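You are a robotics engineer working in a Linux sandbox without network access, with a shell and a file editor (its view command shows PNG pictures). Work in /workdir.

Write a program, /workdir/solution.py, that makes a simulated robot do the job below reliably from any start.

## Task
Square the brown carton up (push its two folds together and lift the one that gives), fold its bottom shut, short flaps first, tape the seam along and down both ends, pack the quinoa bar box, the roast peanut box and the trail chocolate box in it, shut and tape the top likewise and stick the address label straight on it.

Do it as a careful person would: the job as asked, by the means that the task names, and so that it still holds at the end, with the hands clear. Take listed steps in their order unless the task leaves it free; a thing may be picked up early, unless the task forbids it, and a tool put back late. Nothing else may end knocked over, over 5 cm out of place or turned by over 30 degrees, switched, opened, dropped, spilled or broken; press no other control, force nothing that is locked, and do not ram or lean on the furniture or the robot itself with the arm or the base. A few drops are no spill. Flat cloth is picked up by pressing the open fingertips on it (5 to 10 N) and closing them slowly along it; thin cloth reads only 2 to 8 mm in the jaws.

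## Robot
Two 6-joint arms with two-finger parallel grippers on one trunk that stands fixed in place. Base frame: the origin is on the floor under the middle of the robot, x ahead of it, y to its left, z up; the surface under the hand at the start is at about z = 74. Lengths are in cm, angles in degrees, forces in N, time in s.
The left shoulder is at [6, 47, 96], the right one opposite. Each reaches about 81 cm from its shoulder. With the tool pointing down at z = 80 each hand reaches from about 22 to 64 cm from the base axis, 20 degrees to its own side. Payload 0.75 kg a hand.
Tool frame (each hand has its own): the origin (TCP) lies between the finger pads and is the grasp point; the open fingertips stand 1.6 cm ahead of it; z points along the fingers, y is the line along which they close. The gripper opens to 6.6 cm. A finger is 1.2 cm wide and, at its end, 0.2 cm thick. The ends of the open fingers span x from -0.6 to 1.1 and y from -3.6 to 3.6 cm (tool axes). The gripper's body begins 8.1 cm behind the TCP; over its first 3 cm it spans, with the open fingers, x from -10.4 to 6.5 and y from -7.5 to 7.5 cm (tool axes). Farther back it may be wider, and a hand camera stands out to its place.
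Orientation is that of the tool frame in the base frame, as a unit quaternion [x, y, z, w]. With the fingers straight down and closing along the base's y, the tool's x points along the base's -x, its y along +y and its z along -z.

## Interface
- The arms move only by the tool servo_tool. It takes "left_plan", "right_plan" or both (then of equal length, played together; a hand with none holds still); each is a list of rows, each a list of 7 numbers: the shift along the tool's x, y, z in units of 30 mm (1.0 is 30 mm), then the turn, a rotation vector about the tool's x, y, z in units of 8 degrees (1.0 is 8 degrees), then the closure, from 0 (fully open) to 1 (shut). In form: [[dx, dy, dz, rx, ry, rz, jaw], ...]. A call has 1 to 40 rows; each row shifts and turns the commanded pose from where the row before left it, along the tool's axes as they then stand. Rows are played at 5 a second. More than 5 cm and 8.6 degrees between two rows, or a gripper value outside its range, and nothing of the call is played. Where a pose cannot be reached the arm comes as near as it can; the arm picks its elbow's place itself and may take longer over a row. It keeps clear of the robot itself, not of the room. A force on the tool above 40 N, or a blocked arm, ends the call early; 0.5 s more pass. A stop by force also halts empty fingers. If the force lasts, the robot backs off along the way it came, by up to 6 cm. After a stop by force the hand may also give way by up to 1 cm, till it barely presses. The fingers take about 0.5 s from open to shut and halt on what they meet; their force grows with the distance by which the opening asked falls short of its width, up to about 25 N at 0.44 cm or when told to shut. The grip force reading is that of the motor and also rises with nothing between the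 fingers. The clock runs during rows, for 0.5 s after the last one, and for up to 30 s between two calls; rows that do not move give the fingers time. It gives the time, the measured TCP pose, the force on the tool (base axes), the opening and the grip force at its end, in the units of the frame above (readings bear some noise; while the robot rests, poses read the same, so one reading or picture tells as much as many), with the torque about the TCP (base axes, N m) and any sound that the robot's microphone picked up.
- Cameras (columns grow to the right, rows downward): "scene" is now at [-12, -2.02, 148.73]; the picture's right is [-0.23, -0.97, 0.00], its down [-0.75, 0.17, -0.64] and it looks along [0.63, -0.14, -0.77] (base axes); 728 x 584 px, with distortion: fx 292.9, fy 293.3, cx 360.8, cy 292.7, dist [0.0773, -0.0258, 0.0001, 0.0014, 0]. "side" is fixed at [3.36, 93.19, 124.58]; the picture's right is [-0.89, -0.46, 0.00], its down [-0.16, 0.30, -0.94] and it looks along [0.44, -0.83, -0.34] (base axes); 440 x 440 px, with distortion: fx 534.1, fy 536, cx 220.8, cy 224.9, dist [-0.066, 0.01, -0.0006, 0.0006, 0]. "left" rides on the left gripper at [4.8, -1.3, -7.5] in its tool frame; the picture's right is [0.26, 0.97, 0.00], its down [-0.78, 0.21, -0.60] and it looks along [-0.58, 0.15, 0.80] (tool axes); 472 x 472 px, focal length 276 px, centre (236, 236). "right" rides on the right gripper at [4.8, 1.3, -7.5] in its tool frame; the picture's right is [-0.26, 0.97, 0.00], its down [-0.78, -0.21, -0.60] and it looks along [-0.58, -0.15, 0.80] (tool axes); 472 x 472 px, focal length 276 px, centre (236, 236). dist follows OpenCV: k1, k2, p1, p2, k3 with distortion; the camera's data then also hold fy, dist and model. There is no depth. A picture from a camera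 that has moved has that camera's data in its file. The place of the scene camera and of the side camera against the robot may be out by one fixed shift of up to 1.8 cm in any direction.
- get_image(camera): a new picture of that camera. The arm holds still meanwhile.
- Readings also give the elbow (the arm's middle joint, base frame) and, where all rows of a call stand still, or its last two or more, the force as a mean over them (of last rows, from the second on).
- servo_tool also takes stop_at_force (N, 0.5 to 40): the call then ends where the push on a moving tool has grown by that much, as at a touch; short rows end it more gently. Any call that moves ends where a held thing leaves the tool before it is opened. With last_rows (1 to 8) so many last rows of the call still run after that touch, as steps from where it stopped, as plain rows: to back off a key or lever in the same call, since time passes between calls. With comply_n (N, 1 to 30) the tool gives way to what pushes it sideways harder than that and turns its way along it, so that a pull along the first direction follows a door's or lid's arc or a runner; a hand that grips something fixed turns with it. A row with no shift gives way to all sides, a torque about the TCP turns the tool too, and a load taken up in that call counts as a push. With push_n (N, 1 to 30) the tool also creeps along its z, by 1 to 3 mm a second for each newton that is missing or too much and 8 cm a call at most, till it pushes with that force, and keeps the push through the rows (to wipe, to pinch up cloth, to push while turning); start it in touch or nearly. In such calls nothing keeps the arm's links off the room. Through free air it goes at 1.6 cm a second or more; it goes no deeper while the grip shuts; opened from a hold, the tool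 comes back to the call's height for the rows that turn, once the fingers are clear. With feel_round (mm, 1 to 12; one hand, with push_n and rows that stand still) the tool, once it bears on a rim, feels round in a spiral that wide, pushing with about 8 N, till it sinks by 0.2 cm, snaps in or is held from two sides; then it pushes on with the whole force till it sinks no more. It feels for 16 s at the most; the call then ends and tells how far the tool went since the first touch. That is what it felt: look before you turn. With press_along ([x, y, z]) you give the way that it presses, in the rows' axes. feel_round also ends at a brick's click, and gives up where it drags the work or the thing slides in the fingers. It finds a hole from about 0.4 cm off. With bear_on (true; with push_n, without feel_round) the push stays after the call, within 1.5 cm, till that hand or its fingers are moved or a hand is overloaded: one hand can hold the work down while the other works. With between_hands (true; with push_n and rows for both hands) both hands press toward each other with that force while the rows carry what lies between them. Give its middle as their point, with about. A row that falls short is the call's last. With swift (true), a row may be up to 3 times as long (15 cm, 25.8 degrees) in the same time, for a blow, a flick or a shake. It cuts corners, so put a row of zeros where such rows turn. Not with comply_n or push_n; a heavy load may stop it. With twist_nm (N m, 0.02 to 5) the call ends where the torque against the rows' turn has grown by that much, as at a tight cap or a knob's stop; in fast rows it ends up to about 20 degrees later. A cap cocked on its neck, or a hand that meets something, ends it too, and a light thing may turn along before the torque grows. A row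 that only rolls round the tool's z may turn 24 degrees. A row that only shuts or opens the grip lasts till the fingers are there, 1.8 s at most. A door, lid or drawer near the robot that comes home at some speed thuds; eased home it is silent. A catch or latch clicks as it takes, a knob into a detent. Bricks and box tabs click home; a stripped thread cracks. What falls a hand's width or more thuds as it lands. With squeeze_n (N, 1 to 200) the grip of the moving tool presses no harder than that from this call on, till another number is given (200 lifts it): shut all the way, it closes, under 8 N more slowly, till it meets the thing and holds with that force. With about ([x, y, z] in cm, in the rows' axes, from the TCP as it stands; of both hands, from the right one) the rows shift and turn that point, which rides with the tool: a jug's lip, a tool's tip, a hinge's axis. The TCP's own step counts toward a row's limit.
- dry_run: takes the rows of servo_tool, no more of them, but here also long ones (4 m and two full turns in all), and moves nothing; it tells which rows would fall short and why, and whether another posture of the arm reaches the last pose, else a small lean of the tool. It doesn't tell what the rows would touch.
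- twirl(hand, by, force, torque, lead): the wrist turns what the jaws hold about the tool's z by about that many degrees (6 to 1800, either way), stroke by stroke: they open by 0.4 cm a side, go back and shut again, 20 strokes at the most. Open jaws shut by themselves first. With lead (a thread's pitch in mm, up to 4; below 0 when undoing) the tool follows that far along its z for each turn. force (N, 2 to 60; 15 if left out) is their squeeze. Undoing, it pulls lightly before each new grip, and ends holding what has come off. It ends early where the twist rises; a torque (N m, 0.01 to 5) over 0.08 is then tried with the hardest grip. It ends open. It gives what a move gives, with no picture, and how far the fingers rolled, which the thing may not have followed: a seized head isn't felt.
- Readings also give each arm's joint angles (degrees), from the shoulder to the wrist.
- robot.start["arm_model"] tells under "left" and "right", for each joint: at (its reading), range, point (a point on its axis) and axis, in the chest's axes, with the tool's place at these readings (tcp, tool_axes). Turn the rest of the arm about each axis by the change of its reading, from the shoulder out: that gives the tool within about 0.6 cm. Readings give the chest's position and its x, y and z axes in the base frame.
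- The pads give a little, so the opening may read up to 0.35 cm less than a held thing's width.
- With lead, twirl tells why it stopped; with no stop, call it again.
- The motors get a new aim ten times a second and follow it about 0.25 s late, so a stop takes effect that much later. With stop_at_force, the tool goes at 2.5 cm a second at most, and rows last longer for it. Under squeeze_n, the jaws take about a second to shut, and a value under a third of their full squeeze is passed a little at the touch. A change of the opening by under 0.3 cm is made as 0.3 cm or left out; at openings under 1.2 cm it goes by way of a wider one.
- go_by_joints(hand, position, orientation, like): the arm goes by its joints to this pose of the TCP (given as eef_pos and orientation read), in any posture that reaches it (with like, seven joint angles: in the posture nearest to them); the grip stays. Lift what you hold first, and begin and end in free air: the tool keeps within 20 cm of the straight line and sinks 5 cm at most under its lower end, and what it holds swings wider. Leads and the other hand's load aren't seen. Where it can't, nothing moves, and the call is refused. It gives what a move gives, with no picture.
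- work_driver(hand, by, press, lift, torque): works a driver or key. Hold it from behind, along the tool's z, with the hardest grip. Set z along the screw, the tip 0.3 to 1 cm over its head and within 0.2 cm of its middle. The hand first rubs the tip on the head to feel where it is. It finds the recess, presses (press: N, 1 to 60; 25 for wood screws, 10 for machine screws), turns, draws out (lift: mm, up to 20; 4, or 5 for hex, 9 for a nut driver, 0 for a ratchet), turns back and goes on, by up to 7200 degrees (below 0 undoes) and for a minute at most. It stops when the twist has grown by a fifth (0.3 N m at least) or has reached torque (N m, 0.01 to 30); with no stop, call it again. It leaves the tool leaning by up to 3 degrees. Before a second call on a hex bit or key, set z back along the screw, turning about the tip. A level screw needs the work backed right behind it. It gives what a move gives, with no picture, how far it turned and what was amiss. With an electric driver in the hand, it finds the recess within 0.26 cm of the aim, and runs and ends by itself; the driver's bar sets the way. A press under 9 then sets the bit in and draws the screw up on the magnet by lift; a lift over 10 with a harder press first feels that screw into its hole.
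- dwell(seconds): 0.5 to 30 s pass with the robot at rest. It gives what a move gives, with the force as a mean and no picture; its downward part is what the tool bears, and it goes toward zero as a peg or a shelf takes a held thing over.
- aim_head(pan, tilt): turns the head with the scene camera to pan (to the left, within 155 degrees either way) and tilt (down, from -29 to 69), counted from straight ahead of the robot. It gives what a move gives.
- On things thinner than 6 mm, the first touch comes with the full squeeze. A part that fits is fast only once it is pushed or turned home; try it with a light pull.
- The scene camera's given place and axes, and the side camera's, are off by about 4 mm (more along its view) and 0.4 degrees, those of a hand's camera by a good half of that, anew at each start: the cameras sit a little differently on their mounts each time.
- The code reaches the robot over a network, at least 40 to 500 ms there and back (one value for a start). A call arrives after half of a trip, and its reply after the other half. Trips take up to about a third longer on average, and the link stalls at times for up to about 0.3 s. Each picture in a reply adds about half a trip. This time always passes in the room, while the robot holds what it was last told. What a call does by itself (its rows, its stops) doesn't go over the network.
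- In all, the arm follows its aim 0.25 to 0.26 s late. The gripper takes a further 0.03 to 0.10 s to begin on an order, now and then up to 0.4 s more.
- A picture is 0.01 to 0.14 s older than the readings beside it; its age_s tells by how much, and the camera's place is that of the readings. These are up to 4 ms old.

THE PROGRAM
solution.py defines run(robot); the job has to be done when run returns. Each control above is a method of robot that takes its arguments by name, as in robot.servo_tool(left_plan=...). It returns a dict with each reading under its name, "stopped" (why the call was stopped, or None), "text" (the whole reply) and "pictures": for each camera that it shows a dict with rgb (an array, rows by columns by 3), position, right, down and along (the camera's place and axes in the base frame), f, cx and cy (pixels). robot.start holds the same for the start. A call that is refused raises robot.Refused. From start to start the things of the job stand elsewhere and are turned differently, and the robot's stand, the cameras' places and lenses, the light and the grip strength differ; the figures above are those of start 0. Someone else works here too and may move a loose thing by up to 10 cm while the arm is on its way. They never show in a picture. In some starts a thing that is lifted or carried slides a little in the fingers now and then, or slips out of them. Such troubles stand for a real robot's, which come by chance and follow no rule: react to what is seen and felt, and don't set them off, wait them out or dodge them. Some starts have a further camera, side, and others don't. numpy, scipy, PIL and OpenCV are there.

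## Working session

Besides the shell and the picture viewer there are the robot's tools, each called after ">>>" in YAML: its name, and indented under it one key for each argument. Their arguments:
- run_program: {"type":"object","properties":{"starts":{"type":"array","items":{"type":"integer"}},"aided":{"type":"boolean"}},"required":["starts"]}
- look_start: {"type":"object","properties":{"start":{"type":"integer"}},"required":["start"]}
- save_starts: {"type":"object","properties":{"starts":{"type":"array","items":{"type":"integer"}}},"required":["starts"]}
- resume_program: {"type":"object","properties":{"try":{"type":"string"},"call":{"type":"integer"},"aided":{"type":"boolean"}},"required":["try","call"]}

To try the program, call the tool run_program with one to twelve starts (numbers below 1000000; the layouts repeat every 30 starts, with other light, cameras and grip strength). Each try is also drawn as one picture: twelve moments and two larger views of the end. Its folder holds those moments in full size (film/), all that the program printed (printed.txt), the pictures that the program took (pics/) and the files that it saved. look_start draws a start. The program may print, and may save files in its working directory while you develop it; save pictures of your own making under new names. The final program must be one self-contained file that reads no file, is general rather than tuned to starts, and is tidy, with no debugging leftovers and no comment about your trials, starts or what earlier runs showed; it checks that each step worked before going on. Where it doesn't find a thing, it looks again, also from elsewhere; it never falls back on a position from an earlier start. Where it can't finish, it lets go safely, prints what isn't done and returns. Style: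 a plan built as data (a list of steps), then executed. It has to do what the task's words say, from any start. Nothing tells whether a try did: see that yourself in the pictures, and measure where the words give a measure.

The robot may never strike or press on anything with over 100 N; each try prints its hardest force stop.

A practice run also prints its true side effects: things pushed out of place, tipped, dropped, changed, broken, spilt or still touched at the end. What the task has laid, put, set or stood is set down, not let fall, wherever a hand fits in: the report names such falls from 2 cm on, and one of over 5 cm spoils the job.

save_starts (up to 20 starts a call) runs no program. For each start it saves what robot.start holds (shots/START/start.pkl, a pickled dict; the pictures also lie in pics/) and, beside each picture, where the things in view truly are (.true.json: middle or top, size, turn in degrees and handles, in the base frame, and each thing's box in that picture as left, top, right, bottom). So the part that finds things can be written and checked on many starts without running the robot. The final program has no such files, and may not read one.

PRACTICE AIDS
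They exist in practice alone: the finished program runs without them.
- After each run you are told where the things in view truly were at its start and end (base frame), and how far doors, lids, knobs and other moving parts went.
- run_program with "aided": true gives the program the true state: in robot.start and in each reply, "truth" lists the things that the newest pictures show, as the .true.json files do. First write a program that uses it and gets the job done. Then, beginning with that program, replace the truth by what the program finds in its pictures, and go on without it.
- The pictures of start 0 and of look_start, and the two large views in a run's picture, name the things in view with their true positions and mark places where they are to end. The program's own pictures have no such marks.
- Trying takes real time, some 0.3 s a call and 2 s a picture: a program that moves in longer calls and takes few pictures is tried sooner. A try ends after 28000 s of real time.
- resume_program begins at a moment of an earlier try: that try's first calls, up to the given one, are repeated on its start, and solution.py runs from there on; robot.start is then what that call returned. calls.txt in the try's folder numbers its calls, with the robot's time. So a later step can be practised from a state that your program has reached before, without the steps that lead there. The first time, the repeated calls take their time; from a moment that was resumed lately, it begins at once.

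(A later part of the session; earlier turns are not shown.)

>>> resume_program:
  try: "028_start3"
  call: 138
  aided: true

```text
start 3: the program ran to its end; ended at 321 s after 26 calls; force stops 0; side effects: parcel right is still touched; parcel left bottom is still touched; parcel back bottom is still touched; picture: runs/043_start3/film.png
truly, at the start (base frame, cm): brown carton middle [51.4, -16.3, 74.2], turned -88.0 degrees; quinoa bar box middle [41.2, 2.2, 75.9], turned -38.0 degrees; brown carton inside top [46.9, -16.4, 81.8], turned -88.0 degrees; roast peanut box middle [41.7, 12.8, 76.0], turned -13.0 degrees; trail chocolate box middle [53.0, 5.4, 75.5], turned -83.0 degrees; address label middle [62.7, 4.5, 81.5], turned -84.0 degrees; brown carton back wall middle [51.9, -31.2, 75.1], turned to 178.0 degrees (shut 90.0, open 0.0); brown carton back bottom flap middle [43.0, -31.5, 75.1], turned to 0.0 degrees (shut 90.0, open 0.0); brown carton right bottom flap middle [43.5, -35.0, 74.4], turned to -0.0 degrees (shut 90.0, open 0.0); brown carton back top flap middle [60.7, -31.0, 75.1], turned to 0.0 degrees (shut 90.0, open 0.0); red tape gun middle [51.3, -49.6, 76.9], turned 15.0 degrees; brown carton front bottom flap middle [42.5, -16.5, 74.2], turned to 0.0 degrees (shut 90.0, open 0.0); brown carton left wall middle [51.3, -12.8, 74.8], turned to 2.0 degrees (shut 90.0, open 0.0); brown carton left bottom flap middle [42.8, -13.0, 74.8], turned to 0.0 degrees (shut 90.0, open 0.0); brown carton front top flap middle [60.3, -16.0, 74.2], turned to 0.0 degrees (shut 90.0, open 0.0); brown carton left top flap middle [59.8, -12.5, 74.8], turned to 0.0 degrees (shut 90.0, open 0.0)
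truly, at the end (base frame, cm): brown carton middle [36.0, -10.3, 86.6], turned -81.0 degrees; quinoa bar box middle [46.2, 27.0, 75.9], turned -90.0 degrees; brown carton inside top [43.5, -9.1, 91.1], turned -81.0 degrees; roast peanut box middle [36.9, 26.8, 76.0], turned -90.0 degrees; trail chocolate box middle [56.0, 27.2, 75.5], turned -90.0 degrees; address label middle [62.7, 4.5, 81.5], turned -84.0 degrees; brown carton left bottom flap middle [41.8, -1.5, 94.4], turned to 35.0 degrees (shut 90.0, open 0.0); brown carton right wall middle [45.5, -21.4, 86.6], turned to 80.2 degrees (shut 90.0, open 0.0); brown carton right bottom flap middle [45.5, -19.2, 94.4], turned to 35.5 degrees (shut 90.0, open 0.0); brown carton left wall middle [41.8, 0.7, 86.6], turned to 80.2 degrees (shut 90.0, open 0.0); brown carton back bottom flap middle [51.6, -10.3, 95.5], turned to -4.5 degrees (shut 90.0, open 0.0); brown carton right top flap middle [45.4, -21.4, 78.2], turned to -0.0 degrees (shut 90.0, open 0.0); brown carton front bottom flap middle [35.7, -10.4, 95.5], turned to -4.0 degrees (shut 90.0, open 0.0); brown carton back wall middle [51.3, -10.4, 86.6], turned to 99.8 degrees (shut 90.0, open 0.0); brown carton left top flap middle [41.8, 0.7, 78.2], turned to -0.0 degrees (shut 90.0, open 0.0); brown carton front top flap middle [35.9, -10.3, 77.8], turned to -0.5 degrees (shut 90.0, open 0.0)
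truly, parts that move: brown carton back wall turns from 90 (shut) to 0 (open) degrees: 178 at the start, 90.7 to 178 on the way, 99.8 at the end; brown carton back bottom flap turns from 90 (shut) to 0 (open) degrees: 0 at the start, -4.6 to 0 on the way, -4.5 at the end; brown carton right bottom flap turns from 90 (shut) to 0 (open) degrees: -0 at the start, -0 to 35.5 on the way, 35.5 at the end; brown carton back top flap turns from 90 (shut) to 0 (open) degrees: 0 at the start, 0 to 0 on the way, 0 at the end; brown carton front bottom flap turns from 90 (shut) to 0 (open) degrees: 0 at the start, -4 to 0 on the way, -4 at the end; brown carton left wall turns from 90 (shut) to 0 (open) degrees: 2 at the start, 2 to 89.3 on the way, 80.2 at the end; brown carton left bottom flap turns from 90 (shut) to 0 (open) degrees: 0 at the start, 0 to 35 on the way, 35 at the end; brown carton front top flap turns from 90 (shut) to 0 (open) degrees: 0 at the start, -0.5 to 1.3 on the way, -0.5 at the end
s [36.3, -8.7, 86.6] -88.0 90 [83.1, -0.0, -0.0, 0.0, -0.0] L lag[ 0.1 -0.2 -0.3] F[ 3. -0.  2.] R lag[ 0.2 -0.1 -0.1] F[ 2. -1.  2.]
one [36.2, -9.3, 86.6] -87.0 90 [89.3, -0.0, 35.5, 0.0, -0.0] L lag[0.2 0.2 0.3] F[ 4. -3. -2.] R lag[ 0.1 -0.   0.2] F[ 4.  1. -2.]
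a0 [36.2, -9.3, 86.6] -87.0 90 [89.3, -0.0, 35.5, 0.0, -0.0] L lag[-0.1 -0.   0. ] F[ 0. -0. -3.] R lag[-0.2  0.1 -0.1] F[ 2. -1.  0.]
a0 [36.2, -9.3, 86.6] -87.0 90 [89.3, -0.0, 35.5, 0.0, -0.0] L lag[-0.1 -0.1 -0.3] F[-4.  4.  1.] R lag[-0.2  0.1 -0.1] F[-3. -1.  1.]
a10 [36.2, -9.3, 86.7] -86.0 90 [88.4, 9.0, 35.5, 0.0, -0.0] L lag[-0.1 -0.1  0.1] F[-3.  4.  0.] R lag[-0.2 -0.2 -0.1] F[-1. -2.  0.]
a20 [34.8, -9.5, 86.6] -79.0 90 [81.6, 14.8, 35.5, 0.0, -3.1] L lag[-0.3 -0.3  0.2] F[-3.  8.  2.] R lag[-0.2 -0.2 -0.1] F[-1. -4. -0.]
a30 [34.7, -9.8, 86.8] -78.0 90 [79.6, 17.5, 35.5, -0.7, -4.6] L lag[-0.7 -0.7  0. ] F[-4.  9.  3.] R lag[-0.4  0.1 -0.1] F[-2. -5.  1.]
a40 [35.1, -10.0, 86.6] -78.0 90 [79.7, 21.6, 35.5, -1.4, -4.5] L lag[-1.  -1.   0.1] F[-4. 11.  3.] R lag[-0.6  0.5 -0.1] F[-3. -5.  2.]
a50 [35.4, -10.2, 86.6] -79.0 90 [79.9, 24.6, 35.5, -2.0, -4.4] L lag[-1.3 -1.2 -0.3] F[-4. 11.  6.] R lag[-0.7  0.7 -0.1] F[-3. -6.  2.]
a60 [35.6, -10.3, 86.6] -80.0 90 [80.0, 27.2, 35.5, -2.4, -4.3] L lag[-1.6 -1.2 -0.9] F[-6. 13. 12.] R lag[-0.9  0.9 -0.1] F[-1. -6.  1.]
a70 [35.8, -10.3, 86.6] -80.0 90 [80.1, 33.7, 35.5, -3.8, -4.3] L lag[-1.7 -1.3 -1. ] F[-6. 12. 11.] R lag[-1.   1.  -0.1] F[-1. -6.  1.]
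a80 [36.0, -10.3, 86.6] -81.0 90 [80.2, 35.0, 35.5, -4.0, -4.5] L lag[-2.  -1.3 -1.7] F[-8. 12. 16.] R lag[-1.   1.1 -0.1] F[ 0. -5.  2.]
end at call 164
```

```bash
cd /workdir && ls && ls src exp tmp && wc -l src/*.py && cat src/10_geo.py src/20_arm.py
```

```text
exp
pics
runs
shots
solution.py
src
start0
tmp
exp:
c1.py
e1.py
e10.py
e11.py
e2.py
e3.py
e4.py
e5.py
e6.py
e7.py
e8.py
e9.py
f1.py
f2.py
f3.py
f4.py
f5.py
f6.py
f7.py
f8.py
gs.py
lib0.py
truth.py

src:
10_geo.py
20_arm.py
30_cal.py
35_room.py
37_poses.py
50_job.py
dev_post.py
dev_pre.py

tmp:
a.png
b.png
ba.py
ba0.pkl
ba1.pkl
ba3.pkl
bafit.py
cal.py
cal0.pkl
cal1.pkl
cal3.pkl
calt.py
comp.py
design.py
fake.py
go.sh
gunm.py
k1.py
k2.py
k3.py
k4.py
k5.py
k6.py
k7.py
k8.py
lay.py
lg.py
m.py
m0.png
m1.png
mk.py
plat.py
pts1.npy
pts3.npy
sag.py
tile.py
top.py
trk.py
  126 src/10_geo.py
  125 src/20_arm.py
   96 src/30_cal.py
   65 src/35_room.py
   35 src/37_poses.py
  353 src/50_job.py
   38 src/dev_post.py
   20 src/dev_pre.py
  858 total
"""Make up, pack, tape and label a carton with two arms.

Lengths are in cm and angles in degrees, in the base frame.  The job is the list of steps in plan().
"""
from collections import namedtuple

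import cv2
import numpy as np
from scipy.optimize import least_squares, minimize
from scipy.spatial.transform import Rotation

X, Y, Z = np.eye(3)
TABLE = 74.0


class Trouble(Exception):
    """A step did not work."""


# ---------------------------------------------------------------- geometry

def vec(*values):
    return np.array(values, float)


def unit(v):
    return v / np.linalg.norm(v, axis=-1, keepdims=True)


def sin(angle):
    return np.sin(np.radians(angle))


def cos(angle):
    return np.cos(np.radians(angle))


def wrap(angle, period=360):
    return (angle + period / 2) % period - period / 2


def turn(axis, angle=1.0):
    """Rotation about a unit axis by an angle, or by a rotation vector."""
    return cv2.Rodrigues(np.radians(np.asarray(axis, float) * angle))[0]


def turn_of(matrix):
    return np.degrees(Rotation.from_matrix(matrix).as_rotvec())


def heading(yaw, down=0.0):
    return vec(cos(yaw) * cos(down), sin(yaw) * cos(down), -sin(down))


def yaw_of(v):
    return float(np.degrees(np.arctan2(v[1], v[0])))


def frame(z, x=None, y=None):
    """Tool axes from the direction of the fingers and a hint for one other axis."""
    z = unit(z)
    y = unit(np.cross(z, x) if y is None else y - z * (y @ z))
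    return np.column_stack([np.cross(y, z), y, z])


def at_height(p, z):
    return vec(p[0], p[1], z)


# ---------------------------------------------------------------- arm model

SHOULDER = vec(6, -47, 96)
UPPER, UPPER_BEND, FORE, HAND = np.hypot(5.955, 30), np.degrees(np.arctan2(5.955, 30)), 30.0, 19.97
LOWEST, HIGHEST = vec(-170, -100, 24, -165, 8, -168), vec(170, 67, 172, 165, 121, 168)
FLANGE = np.array([[0, 0, 1.0], [0, 1, 0], [-1, 0, 0]])
MIRROR = {"left": np.diag([1.0, -1, 1]), "right": np.eye(3)}
FRICTION = vec(0.09, 0.73, 0.49, 0.22, 0.23, 0.2)      # degrees by which each joint trails its aim
SAG = vec(0, 0.023, 0.0143, 0.059, 0.03, 0)            # degrees per cm of the hand's lever
GIVE = vec(7.2, 2.2, 2.6, 5, 2, 30) / 1000             # degrees per N cm
OPEN = 6.6
TIP = 1.6                                              # fingertips ahead of the tool centre


def linkage(q):
    """Tool pose, joint axes and joint places of the right arm."""
    waist = turn(Z, q[0])
    elbow = SHOULDER + waist @ turn(Y, q[1] + UPPER_BEND) @ Z * UPPER
    fore = waist @ turn(Y, q[1] + q[2] - 90)
    wrist = elbow + fore @ X * FORE
    rolled = fore @ turn(X, q[3])
    bent = rolled @ turn(Y, q[4])
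    axes = bent @ turn(X, q[5]) @ FLANGE
    return (wrist + axes[:, 2] * HAND, axes, np.array([Z, waist @ Y, waist @ Y, fore @ X, rolled @ Y, bent @ X]),
            np.array([SHOULDER, SHOULDER, elbow, wrist, wrist, wrist]))


def forward(side, q):
    p, axes = linkage(q)[:2]
    return MIRROR[side] @ p, MIRROR[side] @ axes @ MIRROR[side]


def inverse(side, p, axes):
    """Joint angles for a tool pose, with the elbow up and the wrist bent down."""
    p, axes = MIRROR[side] @ p, MIRROR[side] @ axes @ MIRROR[side]
    wrist = p - axes[:, 2] * HAND - SHOULDER
    span = min(np.linalg.norm(wrist), UPPER + FORE - 1e-6)
    lean = np.arctan2(np.hypot(wrist[0], wrist[1]), wrist[2])
    lean -= np.arccos((UPPER ** 2 + span ** 2 - FORE ** 2) / (2 * UPPER * span))
    bend = np.pi - np.arccos((UPPER ** 2 + FORE ** 2 - span ** 2) / (2 * UPPER * FORE))
    q = vec(yaw_of(wrist), np.degrees(lean) - UPPER_BEND, np.degrees(bend) + UPPER_BEND)
    w = (turn(Z, q[0]) @ turn(Y, q[1] + q[2] - 90)).T @ axes @ FLANGE.T
    return np.r_[q, np.degrees([np.arctan2(w[1, 0], -w[2, 0]), np.arccos(np.clip(w[0, 0], -1, 1)),
                                np.arctan2(w[0, 1], w[0, 2])])]


def margin(side, p, axes):
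    """Degrees left to the nearest joint limit; negative where the pose is out of reach."""
    q = inverse(side, p, axes)
    return float(min((q - LOWEST).min(), (HIGHEST - q).min()))


def sag(q, load=0.0):
    """How far the joints yield to the weight of the hand and of its load."""
    p, axes, spindles, places = linkage(q)
    return (np.cross(SAG[:, None] * (p - 12 * axes[:, 2] - places) + GIVE[:, None] * load * (p - places), -Z) * spindles).sum(1)


# A waypoint: tool centre, tool axes, opening (None keeps each as it is) and the force to bear with.
Pose = namedtuple("Pose", "p axes gap push", defaults=(None, None, None, np.zeros(3)))


def tip_pose(tip, axes, gap=None, push=np.zeros(3)):
    return Pose(tip - axes[:, 2] * TIP, axes, gap, push)


class Arm:
    """One arm in true coordinates; zero errors, friction and sag are allowed for in what it is told."""

    def __init__(self, side, reading):
        self.side = side
        self.zero = np.zeros(6)         # true minus read joint angles
        self.mount = np.zeros(6)        # shift and turn of the hand camera on its mount
        self.drift = np.zeros(6)        # direction in which each joint last moved
        self.lever = Z * TIP            # where a push acts, in the tool's axes
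        self.load = 0.0                 # weight in the hand
        self.read(reading)
        self.gap = OPEN if self.opening > OPEN - 0.4 else 0.0
        self.settle()

    def read(self, reading):
        self.q = np.delete(reading[self.side + "_joint angles"], 2)
        self.opening = reading[self.side + "_opening"]
        self.force = np.array(reading[self.side + "_force"])

    @property
    def pose(self):
        return Pose(*forward(self.side, self.q + self.zero), self.gap)

    @property
    def tip(self):
        return self.pose.p + self.pose.axes[:, 2] * TIP

    @property
    def lag(self):
        """How far the tool is held back from its goal."""
        return self.goal.p - self.pose.p

    def aim_for(self, q):
        return forward(self.side, q + FRICTION * self.drift - sag(q, self.load))

    def settle(self):
        """Take the present pose as the goal; true while nothing but a carried load acts on the tool."""
        self.goal, self.aim = self.pose, self.aim_for(self.q)

    def joints_for(self, pose):
        """Joint angles of a pose, wound up so far that the soft joints bear its push."""
        q = inverse(self.side, pose.p, pose.axes)
        spindles, places = linkage(q)[2:]
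        point, push = MIRROR[self.side] @ (pose.p + pose.axes @ self.lever), MIRROR[self.side] @ pose.push
        return q + GIVE * (np.cross(point - places, push) * spindles).sum(1)

    def row(self, pose):
        q = self.joints_for(pose)
        self.drift = np.clip(self.drift + (q - self.joints_for(self.goal)) / 0.15, -1, 1)
        (p0, axes0), (p1, axes1) = self.aim, self.aim_for(q - self.zero)
        self.goal, self.aim, self.gap = pose, (p1, axes1), pose.gap
        return [*map(float, axes0.T @ (p1 - p0) / 3), *map(float, turn_of(axes0.T @ axes1) / 8), 1 - pose.gap / OPEN]

    def through(self, *stops):
        """Waypoints that take the joints evenly from one set of angles to the next."""
        stops = [inverse(self.side, *self.pose[:2]), *stops]
        return [Pose(*forward(self.side, q)) for a, b in zip(stops, stops[1:])
                for q in np.linspace(a, b, int(abs(b - a).max() / 6) + 2)[1:]]

    def glide(self, pose):
        """Waypoints to a pose: straight for the tool centre, joint by joint for its turn."""
        q0, q1 = inverse(self.side, *self.goal[:2]), inverse(self.side, *pose[:2])
        return [Pose(self.goal.p + (pose.p - self.goal.p) * t, forward(self.side, q0 + (q1 - q0) * t)[1], pose.gap)
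                for t in np.linspace(0, 1, 7)[1:-1]] + [pose]


class Body:
    """Moves one or both arms through waypoints."""

    def __init__(self, robot):
        self.robot = robot
        self.left, self.right = self.arms = Arm("left", robot.start), Arm("right", robot.start)

    def move(self, paths, step=3.0, swing=6.0, free=True, **options):
        """Play {arm: waypoints} in step with each other.  Give free=False for a move that begins in contact."""
        for arm in paths:
            if free:
                arm.settle()
        tracks = {arm: [arm.goal] for arm in paths}
        for k in range(max(map(len, paths.values()))):
            legs = {}
            for arm, path in paths.items():
                a, b = tracks[arm][-1], path[min(k, len(path) - 1)]
                b = Pose(*(old if new is None else new for old, new in zip(a, b)))
                legs[arm] = a, b, turn_of(a.axes.T @ b.axes)
            count = int(max(max(np.linalg.norm(b.p - a.p) / step, np.linalg.norm(w) / swing,
                                np.linalg.norm(b.push - a.push) / 3) for a, b, w in legs.values()) + 0.95) or 1
            for arm, (a, b, w) in legs.items():
                tracks[arm] += [Pose(a.p + (b.p - a.p) * t, a.axes @ turn(w, t), b.gap, a.push + (b.push - a.push) * t)
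                                for t in np.arange(1, count + 1) / count]
        for arm, track in tracks.items():
            if min(margin(arm.side, *pose[:2]) for pose in track) < -2.5:
                raise Trouble(f"the {arm.side} arm cannot reach that far")
        for k in range(1, len(next(iter(tracks.values()))), 40):
            plans = {arm.side + "_plan": [arm.row(pose) for pose in track[k:k + 40]] for arm, track in tracks.items()}
            reply = self.note(self.robot.servo_tool(**plans, **options))
            if reply["stopped"]:
                for arm in paths:
                    arm.settle()
                raise Trouble("the move was stopped: " + reply["stopped"])

    def go(self, arm, *path, **options):
        self.move({arm: path}, **options)

    def fly(self, goals):
        """Take {arm: pose} through free air."""
        self.move({arm: arm.glide(pose) for arm, pose in goals.items()})

    def wait(self, seconds):
        self.note(self.robot.dwell(seconds=seconds))

    def note(self, reply):
        for arm in self.arms:
            arm.read(reply)
        return reply
```

```bash
cd /workdir && cat src/35_room.py src/37_poses.py
```

```text
# ---------------------------------------------------------------- things and clearance

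class Block(namedtuple("Block", "middle yaw size")):
    """An upright cuboid."""

    @property
    def axes(self):
        return turn(Z, self.yaw)

    def corners(self):
        signs = np.array([[x, y, z] for z in (-1, 1) for x, y in ((-1, -1), (1, -1), (1, 1), (-1, 1))])
        return self.middle + signs * self.size / 2 @ self.axes.T

    def distance(self, points):
        out = abs((points - self.middle) @ self.axes) - self.size / 2
        return np.linalg.norm(out.clip(0), axis=-1) + out.max(-1).clip(None, 0)


def hand_points(pose):
    """Points on the skin of a hand: fingers, rail, both cameras and the wrist."""
    points = [(0.2 + x * (0.6 + 0.2 * d), y * (pose.gap / 2 + 0.3 + 0.2 * d), TIP - d)
              for d in np.arange(0, 9.8, 0.8) for x in (-1, 0, 1) for y in (-1, 1)]
    for xs, ys, zs in (((-2, 2), np.linspace(-7.5, 7.5, 9), (-8.1, -11.1)), ((3.5, 6.5), (-3, 0, 3), (-7.2, -10)),
                       ((-6.5, -8.5, -10.4), (-2.2, 0, 2.2), (-8.1, -13)), ((-3, 3), (-3, 3), (-14, -17, -20, -23))):
        points += [(x, y, z) for x in xs for y in ys for z in zs]
    return pose.p + np.array(points) @ pose.axes.T


def clearance(poses, blocks):
    points = np.vstack([hand_points(pose) for pose in poses])
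    return min(block.distance(points).min() for block in blocks)


def reach(side, poses):
    return min(margin(side, *pose[:2]) for pose in poses)


def shifted(pose, by, gap=None):
    return Pose(pose.p + by, pose.axes, pose.gap if gap is None else gap)


def backed(pose, by, gap=None):
    return shifted(pose, -by * pose.axes[:, 2], gap)



LONG, WIDE, DEEP, FLAP, CARD = 22.0, 15.0, 10.0, 7.5, 0.35


class Carton(namedtuple("Carton", "middle axes")):
    """The carton's pose: its axes run along the seam, across the seam and toward the bottom."""

    def holds(self, pose):
        return Pose(self.middle + self.axes @ pose.p, self.axes @ pose.axes, pose.gap, self.axes @ pose.push)

    def way_to(self, last, count=9):
        """Stations from here to another pose, with the carton and its open flaps clear of the table."""
        spin, stations = turn_of(last.axes @ self.axes.T), []
        for t in np.linspace(0, 1, count):
            axes = turn(spin, t) @ self.axes
            middle = self.middle + (last.middle - self.middle) * t
            lowest = TABLE + abs(axes[2]) @ vec(LONG, WIDE + 2 * CARD, DEEP + 2 * FLAP) / 2
            stations.append(Carton(at_height(middle, lowest + 1.5), axes))
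        return [self] + stations + [last]


# ---------------------------------------------------------------- hand poses on the upright carton

def flap_press(side, rim, yaw, short):
    """How a hand folds the flap on its side: the room in its joints, and its pose by the flap's angle."""
    out = heading(yaw if short else yaw - 90) * (1 if side == "left" else -1)
    half, moment = (LONG / 2, 22) if short else (WIDE / 2, 30)

    def press(angle, share=1.0, off=0.0, backing=False):
        up, normal = Z * cos(angle) - out * sin(angle), out * cos(angle) + Z * sin(angle)
        pitch = np.interp(angle, [0, 90, 145], [15, 45, 68] if short else [22, 38, 38])
        radius = np.interp(angle, [30, 100, 135], [6, 4.2, 3.6]) if short else 5.5
        axes = frame(heading(yaw_of(-out) + skew, pitch), x=-Z)
        tip = rim + out * half + up * (-1.2 if backing else radius) + normal * (CARD + off + 0.6 * abs(axes[:, 0] @ normal))
        push = normal + Z * (0 if backing else 0.4 * max(cos(angle), 0))
        return tip_pose(tip, axes, 0.0 if skew else OPEN, -push * share * moment / radius)

    for skew in (0,) if short else (0, 15, 25, 35, 45):
        room = reach(side, [press(0, 0, 3), press(0, 0, 0, True), press(45), press(90)] + [press(145)] * short)
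        if room > 6:
            break
    return room, press


def straddle(rim, yaw, up=0.0, force=0.0):
    """The left hand with a fingertip on each long flap."""
    return tip_pose(rim + heading(yaw) * 4 + Z * (0.75 + up), frame(heading(yaw + 180, 55), x=-Z), OPEN, -Z * force)


def steady(rim, yaw, up=0.0, force=0.0):
    """The left hand on the left flap, out of the tape gun's way."""
    poses = [tip_pose(rim + heading(yaw - 90) * 5.8 + heading(yaw) + Z * (0.8 + up), frame(heading(yaw + 90 + skew, 45), x=-Z), 0.0, -Z * force)
             for skew in (45, 35, 25, 15, 0)]
    return poses[max([0] + [k for k, pose in enumerate(poses) if reach("left", [shifted(pose, Z * (4 - up))]) > 6])]
```

```bash
cd /workdir && cat src/50_job.py
```

```text
# ---------------------------------------------------------------- the job

BOXES = {"roast peanut box": vec(7.5, 5.2, 4.0), "quinoa bar box": vec(9.0, 4.8, 3.8),
         "trail chocolate box": vec(10.0, 4.5, 3.0)}
SURVEY = np.array([[0, -20, 152, 80, 38, -42], [18, -42, 152, -4, 26, 60], [58, -36, 162, -90, 30, 38],
                   [78, -4, 134, -62, 64, 96], [64, 0, 98, -20, 72, 70], [54, -16, 104, 4, 60, 72],
                   [50, -2, 106, 12, 56, 34], [50, 22, 60, -40, 74, -18]], float)
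DOWN = frame(-Z, y=Y)
TABLETOP = Block(vec(60, 0, TABLE - 5), 0, vec(200, 300, 10))


class Job:
    def __init__(self, robot):
        self.robot, self.body = robot, Body(robot)
        self.left, self.right = self.body.arms
        self.head = np.zeros(6)     # error of the scene camera
        self.things = {}            # Blocks of what stands on the table, by name

    # ------------------------------------------------------------ looking

    def look(self, arm=None):
        name = "scene" if arm is None else arm.side
        view = View(self.robot.get_image(camera=name)["pictures"][name], arm)
        return view.correct(self.head) if arm is None else view.correct(arm.mount, arm.zero)

    def withdraw(self, *arms):
        """Lift the hands and take them out of the scene camera's way."""
        arms = arms or self.body.arms
        rests = {arm: Pose(MIRROR[arm.side] @ vec(30, -44 if arm is self.left else -62, 104), DOWN, OPEN) for arm in arms}
        arms = [arm for arm in arms if np.linalg.norm(arm.pose.p - rests[arm].p) > 3]
        if arms:
            self.body.move({arm: self.route(arm, rests[arm]) for arm in arms})

    def route(self, arm, pose, over=None):
        """Waypoints to a pose by way of a safe height."""
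        over = self.ceiling() if over is None else over
        start = arm.pose
        up = self.raised(arm, start, over)
        arm.goal = up
        path = arm.glide(self.raised(arm, pose, over))
        arm.goal = start
        return [up] + path + [pose]

    def ceiling(self):
        return max([TABLE + 8] + [block.corners()[:, 2].max() for block in self.things.values()]) + 3

    @staticmethod
    def raised(arm, pose, over):
        """The pose lifted till the hand is above a height, and drawn in if that is out of reach."""
        pose = shifted(pose, Z * max(0.0, over - hand_points(pose)[:, 2].min()))
        inward = unit(at_height(MIRROR[arm.side] @ SHOULDER - pose.p, 0))
        for pull in range(12):
            if reach(arm.side, [shifted(pose, inward * pull)]) > 0:
                return shifted(pose, inward * pull)
        return pose

    def others(self, *names):
        return [block for name, block in self.things.items() if name not in names]

    def calibrate(self):
        self.robot.aim_head(pan=-12, tilt=47)
        self.withdraw()
        views = [self.look()]
        for k in range(len(SURVEY)):
            self.body.fly({arm: Pose(*forward(arm.side, SURVEY[(k + lead) % len(SURVEY)]), OPEN)
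                           for arm, lead in ((self.left, 4), (self.right, 0))})
            views += [self.look(arm) for arm in self.body.arms]
        errors, agreeing, _ = solve_errors(views)
        if agreeing < 300:
            raise Trouble("the cameras do not agree")
        for arm, row in zip(self.body.arms, errors):
            arm.mount, arm.zero = row[:6], row[6:]
        self.head, self.survey = errors[2, :6], views
        self.withdraw()

    # ------------------------------------------------------------ the small boxes

    def grip_for(self, name):
        """The most upright pose in which the left hand can take a box across its width, or None."""
        box = self.things[name]
        for pitch in (0, 12, -12, 24, -24):
            for yaw in (wrap(box.yaw + 45, 180) - 45, wrap(box.yaw + 45, 180) + 135):
                grip = Pose(at_height(box.middle, box.middle[2] + box.size[2] / 2 - 0.7),
                            frame(heading(yaw, 90 - pitch), y=heading(yaw + 90)), OPEN)
                poses = [grip, backed(grip, 3), backed(grip, 6)]
                if reach("left", poses) > 3 and clearance(poses, self.others(name)) > 0.7:
                    return grip
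        return None

    def slide_box(self, name, goal):
        """Draw a box over the table with two fingertips on its top."""
        box, options = self.things[name], []
        way = at_height(goal - box.middle, 0)
        top = at_height(box.middle, TABLE + box.size[2]) - unit(way) * 0.5
        for arm in self.body.arms:
            for yaw in (box.yaw + 90, box.yaw - 90):
                for lean in (0, 15, -15, 30, -30, 42, -42):
                    pose = tip_pose(top, frame(heading(yaw, 90 - lean), y=heading(yaw + 90)), 4.0)
                    poses = [pose, backed(pose, 4), backed(pose, 8), shifted(pose, way), shifted(pose, way + 4 * Z)]
                    room = clearance(poses, self.others(name) + [TABLETOP])
                    options.append((min(room, 2) * 8 + min(reach(arm.side, poses) - 3, 0) * 20 - abs(lean) / 10, arm, pose))
        _, arm, pose = max(options, key=lambda option: option[0])
        self.body.go(arm, *self.route(arm, backed(pose, 8)), backed(pose, 2))
        self.body.go(arm, shifted(pose, -0.45 * Z), step=0.6)
        self.body.go(arm, shifted(pose, way * (1 + 0.6 / np.linalg.norm(way)) - 0.45 * Z), step=1.0, free=False)
        self.body.go(arm, shifted(arm.pose, Z), backed(arm.pose, 5), step=1.5, free=False)
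        self.withdraw(arm)

    def take_box(self, name):
        """Grip a box with the left hand and lift it a little."""
        arm = self.left
        for _ in range(6):
            self.find_boxes()
            grip = self.grip_for(name)
            if grip is None:
                self.slide_box(name, self.open_spot(name))
                continue
            self.body.go(arm, *self.route(arm, backed(grip, 6)))
            if not self.refine_box(name, arm) or (grip := self.grip_for(name)) is None:
                self.withdraw(arm)
                continue
            self.body.go(arm, backed(grip, 3.5), grip, step=1.0)
            self.body.go(arm, Pose(gap=0.0), squeeze_n=12)
            if abs(arm.opening - BOXES[name][1]) < 0.6:
                self.body.go(arm, backed(grip, 4, 0.0), step=1.2, free=False)
                return grip
            self.body.go(arm, Pose(gap=OPEN), Pose(), backed(grip, 6), free=False)
            self.withdraw(arm)
        raise Trouble(f"the {name} could not be picked up")

    def open_spot(self, name):
        """The nearest free place to which a box can be slid so that the left hand can take it."""
        box = self.things[name]
        spots = [box.middle + far * heading(yaw) for far in (4, 6, 8, 11, 14, 18) for yaw in (135, 160, 110, 180, 90, 60, 0, -135)]
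        try:
            for spot in spots:
                way = np.linspace(box.corners(), box.corners() + spot - box.middle, 6)[1:].reshape(-1, 3)
                self.things[name] = box._replace(middle=spot - 1.5 * unit(spot - box.middle))
                if spot[0] > self.corner[0] + 5 and min(b.distance(way).min() for b in self.others(name)) > 0.3 and self.grip_for(name):
                    return spot
        finally:
            self.things[name] = box
        raise Trouble(f"the {name} is out of reach")

    def set_aside(self, name, place):
        """Clear the work area: put a box by the table's left edge."""
        grip, arm, box = self.take_box(name), self.left, self.things[name]
        spin = turn(Z, wrap(-90 - yaw_of(np.cross(grip.axes[:, 1], Z))))
        middle = at_height(self.corner + vec(5 + 9.5 * place, -8.5, 0), box.middle[2])
        down = Pose(middle + spin @ (grip.p - box.middle), spin @ grip.axes, 0.0)
        self.body.go(arm, *self.route(arm, shifted(down, 2 * Z), self.ceiling() + 2))
        self.body.go(arm, down, step=0.6)
        self.body.go(arm, Pose(gap=OPEN), free=False)
        self.body.go(arm, backed(down, 5, OPEN))
        self.things[name] = Block(middle, -90, box.size)
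        self.withdraw(arm)

    # ------------------------------------------------------------ squaring the carton

    def draw_flat(self):
        """Slide the flat carton to where both hands reach its folds."""
        arm, goal = self.right, self.corner + vec(8.5, -36, 0)
        for _ in range(5):
            fold, yaw = self.find_flat()
            if np.linalg.norm(fold - goal) < 2.5 and abs(yaw + 90) < 12:
                return
            top = Z * 1.1
            first = tip_pose(fold + heading(yaw) * 19 + top, frame(-Z, y=-heading(yaw)), OPEN)
            last = tip_pose(goal - Y * 19 + top, DOWN, OPEN)
            self.body.go(arm, *self.route(arm, shifted(first, 2 * Z)))
            self.body.go(arm, shifted(first, -0.7 * Z), step=0.6)
            self.body.go(arm, shifted(first, (last.p - first.p) / 3 - 0.7 * Z), shifted(last, -0.7 * Z), step=1.5, swing=3, free=False)
            self.body.go(arm, shifted(last, at_height(arm.lag, -0.7)), step=0.6, free=False)
            self.body.go(arm, shifted(arm.pose, Z), shifted(arm.pose, 5 * Z), step=1.5, free=False)
            self.withdraw(arm)
        raise Trouble("the flat carton could not be moved into place")

    def square_up(self):
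        body, left, right = self.body, self.left, self.right
        fold, yaw = self.find_flat()
        along = heading(yaw)
        left_axes, right_axes = frame(heading(yaw, 45), x=-Z), frame(heading(yaw + 180, 45), x=-Z)

        def rim(angle, far):
            """A point of the upper wall while the short walls stand at an angle."""
            return fold + along * (far + WIDE * cos(angle)) + Z * (CARD + WIDE * sin(angle))

        def stop(force):
            return tip_pose(fold - 0.3 * along + 0.55 * Z, left_axes, OPEN, along * force)

        def lift(angle, force, down=0.0):
            return tip_pose(rim(angle, LONG + 0.3), right_axes, OPEN, -along * force - Z * down)

        def drag(angle, down):
            return tip_pose(rim(angle, 6) + Z * 0.95, left_axes, OPEN, -Z * down)

        beside = {left: shifted(stop(0), -2.5 * along), right: shifted(lift(2, 0), 2.5 * along - 0.2 * Z)}
        body.move({arm: self.route(arm, shifted(pose, 2 * Z)) for arm, pose in beside.items()})
        body.move({arm: [pose] for arm, pose in beside.items()}, step=0.6)
        body.move({left: [stop(0), stop(12)], right: [lift(1.5, 0), lift(1.5, 12)]}, step=0.5, free=False); stat(self, 'pinch')
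        span = np.linalg.norm(left.tip - right.tip)
        for angle, force in ((28, 14), (35, 18), (42, 22)):
            body.move({left: [stop(force)], right: [lift(angle - 7, force), lift(angle, force)]}, step=0.7, free=False)
            stat(self, f'a{angle}'); print(span - np.linalg.norm(left.tip - right.tip))
            if span - np.linalg.norm(left.tip - right.tip) > (angle / 28) ** 2 * 0.6:
                break
        else:
            raise Trouble("the carton does not open")
        rise = ((angle + 4, 8, 0), (55, 6, 1), (70, 5, 4), (84, 3, 8))
        body.move({left: [stop(force) for _, force, _ in rise], right: [lift(*stage) for stage in rise]}, step=1.0, free=False); stat(self, 'a85')
        body.go(left, shifted(stop(0), Z - 4 * along), shifted(drag(84, 0), 3 * Z - 12 * along), shifted(drag(84, 0), 2 * Z), free=False)
        body.go(left, drag(84, 0), drag(84, 9), step=0.7); stat(self, 'top')
        body.go(right, backed(right.pose, 5), free=False); stat(self, 'handed')
        body.go(left, *[drag(angle, 9) for angle in range(90, 136, 5)], step=1.0, free=False); stat(self, 'a135')
        body.wait(10)
        body.go(left, *[drag(angle, 6) for angle in range(130, 89, -5)], drag(90, 0), shifted(drag(88, 0), 2 * Z), step=1.0, free=False)
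        stat(self, 'back')
        self.things["carton"] = Block(fold + along * 11 + Z * 7.7, yaw, vec(22.7, 25, 15.4))
        self.withdraw(); stat(self, 'rest')

    # ------------------------------------------------------------ carrying the carton

    def bearing(self, arm, stations, face, spot):
        """The best way for a hand to bear on a wall at every station, as a pose in the carton's axes."""
        blocks, options = self.others("carton") + [TABLETOP], []
        half = abs(face) @ vec(LONG, WIDE, DEEP) / 2 + CARD
        for phase in range(0, 360, 30):
            across = turn(face, phase) @ Z
            for tilt in (12, 24, 36):
                for flip in (1, -1):
                    axes = frame(across * sin(tilt) - face * cos(tilt), x=flip * across)
                    grip = tip_pose(spot + face * (half + 0.6 * sin(tilt)), axes, 0.0)
                    poses = [place.holds(backed(grip, 3)) for place in (stations[0], stations[-1])]
                    poses[1:1] = [place.holds(grip) for place in stations]
                    joints = np.array([inverse(arm.side, *pose[:2]) for pose in poses])
                    room = min((joints - LOWEST).min(), (HIGHEST - joints).min(), 12)
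                    if room > 0 and abs(np.diff(joints, axis=0)).max() < 45:
                        travel = abs(np.diff(joints, axis=0)).max()
                        options.append((room + 6 * min(clearance(poses, blocks), 2.5) - travel / 4 - tilt / 6, grip))
        if not options:
            raise Trouble(f"the {arm.side} hand cannot follow the carton")
        return max(options, key=lambda option: option[0])[1]

    def carry(self, stations, axis, spot, squeeze=6):
        """Hold the carton between the hands by two opposite walls and take it through stations."""
        side = axis * np.sign(stations[0].axes[1] @ axis)
        faces = {self.left: side, self.right: -side}
        grips = {arm: self.bearing(arm, stations, face, spot) for arm, face in faces.items()}
        print('grips', [(g.axes[:, 2].round(2), g.axes[:, 0].round(2)) for g in grips.values()])

        def at(place, force=0.0, off=0.0):
            return {arm: place.holds(shifted(grip, faces[arm] * off)._replace(push=-faces[arm] * force))
                    for arm, grip in grips.items()}

        def play(*stages, **options):
            self.body.move({arm: [stage[arm] for stage in stages] for arm in grips}, **options)

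        self.body.move({arm: self.route(arm, pose) for arm, pose in at(stations[0], off=3).items()})
        play(at(stations[0]), at(stations[0], squeeze), step=0.7); stat(self, 'held')
        play(*[at(place, squeeze) for place in stations[1:len(stations) // 2]], step=1.2, swing=4, free=False); stat(self, 'mid')
        play(*[at(place, squeeze) for place in stations[len(stations) // 2:]], step=1.2, swing=4, free=False); stat(self, 'down')
        play(at(stations[-1]), at(stations[-1], off=3), step=0.8, free=False)
        self.carton = stations[-1]
        self.withdraw()

    def stand_up(self):
        """Turn the lying tube so that its bottom is up."""
        first = self.find_carton()
        last = Carton(at_height(self.corner + vec(12, -45, 0), TABLE + DEEP / 2 + FLAP), turn(Z, -90))
        self.carry(first.way_to(last), X, 3.3 * Z)

    # ------------------------------------------------------------ flaps

    def standing(self):
        """Find the upright carton; gives the middle of its upper rim and the direction of the seam."""
        carton = self.find_carton()
        self.things["carton"] = Block(carton.middle, yaw_of(carton.axes[:, 0]), vec(LONG + 1, WIDE + 1, DEEP + 2 * FLAP))
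        return carton.middle + Z * DEEP / 2, wrap(yaw_of(carton.axes[:, 0]) - 130, 180) + 130

    def swing(self, spot, seam):
        """Take the carton by a long flap and set it on a spot with its seam in a given direction."""
        arm = self.right
        rim, yaw = self.standing()

        def pinch(middle, yaw, flip):
            return Pose(at_height(middle + heading(yaw + 90) * (WIDE + CARD) / 2, rim[2] + FLAP - 2.2),
                        frame(-Z, x=flip * heading(yaw)), OPEN)

        flip = max((1, -1), key=lambda f: reach("right", [pinch(rim, yaw, f), pinch(spot, seam, f)]))
        first, last = pinch(rim, yaw, flip), pinch(spot, seam, flip)
        self.body.go(arm, *self.route(arm, backed(first, 5)))
        self.body.go(arm, first, step=1.2)
        self.body.go(arm, Pose(gap=0.0), squeeze_n=14); stat(self, 'pinched'); print(arm.opening)
        way = [shifted(pinch(rim + (spot - rim) * t, yaw + (seam - yaw) * t, flip), 0.8 * Z, 0.0) for t in np.linspace(0, 1, 7)]
        self.body.go(arm, *way, last._replace(gap=0.0), step=1.2, swing=4, free=False)
        self.body.go(arm, Pose(gap=OPEN), free=False)
        self.body.go(arm, backed(last, 5))
        self.carton = Carton(at_height(spot, self.carton.middle[2]), turn(Z, seam - yaw) @ self.carton.axes)
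        self.withdraw(arm); stat(self, 'swung', 0)

    def fold(self, short):
        """Break the creases of two opposite flaps, each against the other hand, then hold both folded till they set."""
        body, (rim, yaw) = self.body, self.standing()
        presses = {arm: flap_press(arm.side, rim, yaw, short)[1] for arm in body.arms}
        last = 145 if short else 90
        folding = [(0, 0, 2), (0, 0)] + [(angle,) for angle in range(10, 81, 10)] + [(65, 0.5), (45, 0), (35, 0, 1.5)]
        backing = [(0, 0, 2, True), (0, 0, 0, True)] + [(0, cos(angle), 0, True) for angle in range(10, 81, 10)]
        backing += [(0, 0.1, 0, True), (0, 0, 0, True), (0, 0, 2, True)]

        def play(left, right, **options):
            body.move({arm: [press(*stage) for stage in stages] for (arm, press), stages in zip(presses.items(), (left, right))},
                      step=0.8, **options)

        body.move({arm: self.route(arm, presses[arm](0, 0, 3, arm is self.left)) for arm in body.arms})
        play(backing, folding); stat(self, 'one')
        play([(0, 0, 2)] + folding, [(0, 0, 2)] + backing); stat(self, 'two')
        both = [(30, 0, 1), (40, 0)] + [(angle, min(1, (angle - 40) / 40)) for angle in np.linspace(50, last, last // 12)]
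        play([(35, 0, 1.5)] + both, [(0, 0, 2)] + both); stat(self, 'folded')
        body.wait(12)
        both = [(angle, 0) for angle in range(last - 10, last - 61, -10)] + [(last - 60, 0, 2)]
        play(both, both, free=False)
        stat(self, 'let', 0); self.withdraw()

    # ------------------------------------------------------------ taping

    def gun_grip(self):
        gun = self.things["gun"]
        return Pose(at_height(gun.middle + gun.axes @ vec(-4.3, -1.8, 0), 75.9),
                    frame(heading(gun.yaw, 52), y=-gun.axes[:, 1]), OPEN)

    def gun_lift(self):
        """Joint angles with the gun just above its place, and high above it."""
        low = shifted(self.gun_grip(), 2.5 * Z)
        q = inverse("right", *low[:2])
        return q, np.r_[inverse("right", low.p + vec(-5, 0, 20), low.axes)[:3], q[3:]]

    def take_gun(self):
        arm, grip = self.right, self.gun_grip()
        ready = backed(grip, 7)
        self.body.go(arm, *arm.through(np.r_[self.gun_lift()[1][:3], inverse("right", *ready[:2])[3:]], inverse("right", *ready[:2])))
        self.body.go(arm, grip, step=1.0)
        self.body.go(arm, Pose(gap=0.0), squeeze_n=200)
        gun = self.things["gun"]
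        arm.lever = grip.axes.T @ (gun.middle + gun.axes @ vec(14.15, -5.05, 0) - grip.p)
        self.gun_hold, arm.load = grip.axes.T @ gun.axes, 4.0
        self.body.go(arm, *arm.through(*self.gun_lift()), step=1.5, free=False); stat(self, 'gun'); print(arm.opening, self.robot.T['red tape gun'])

    def rolling(self, roller, way, lean, push=np.zeros(3)):
        """The right hand's pose with the gun's roller at a place; the gun leans by an angle toward its way."""
        ahead, side = -Z * cos(lean) - way * sin(lean), np.cross(Z, way)
        axes = np.column_stack([ahead, np.cross(side, ahead), side]) @ self.gun_hold.T
        return Pose(roller - axes @ self.right.lever, axes, 0.0, push)
```

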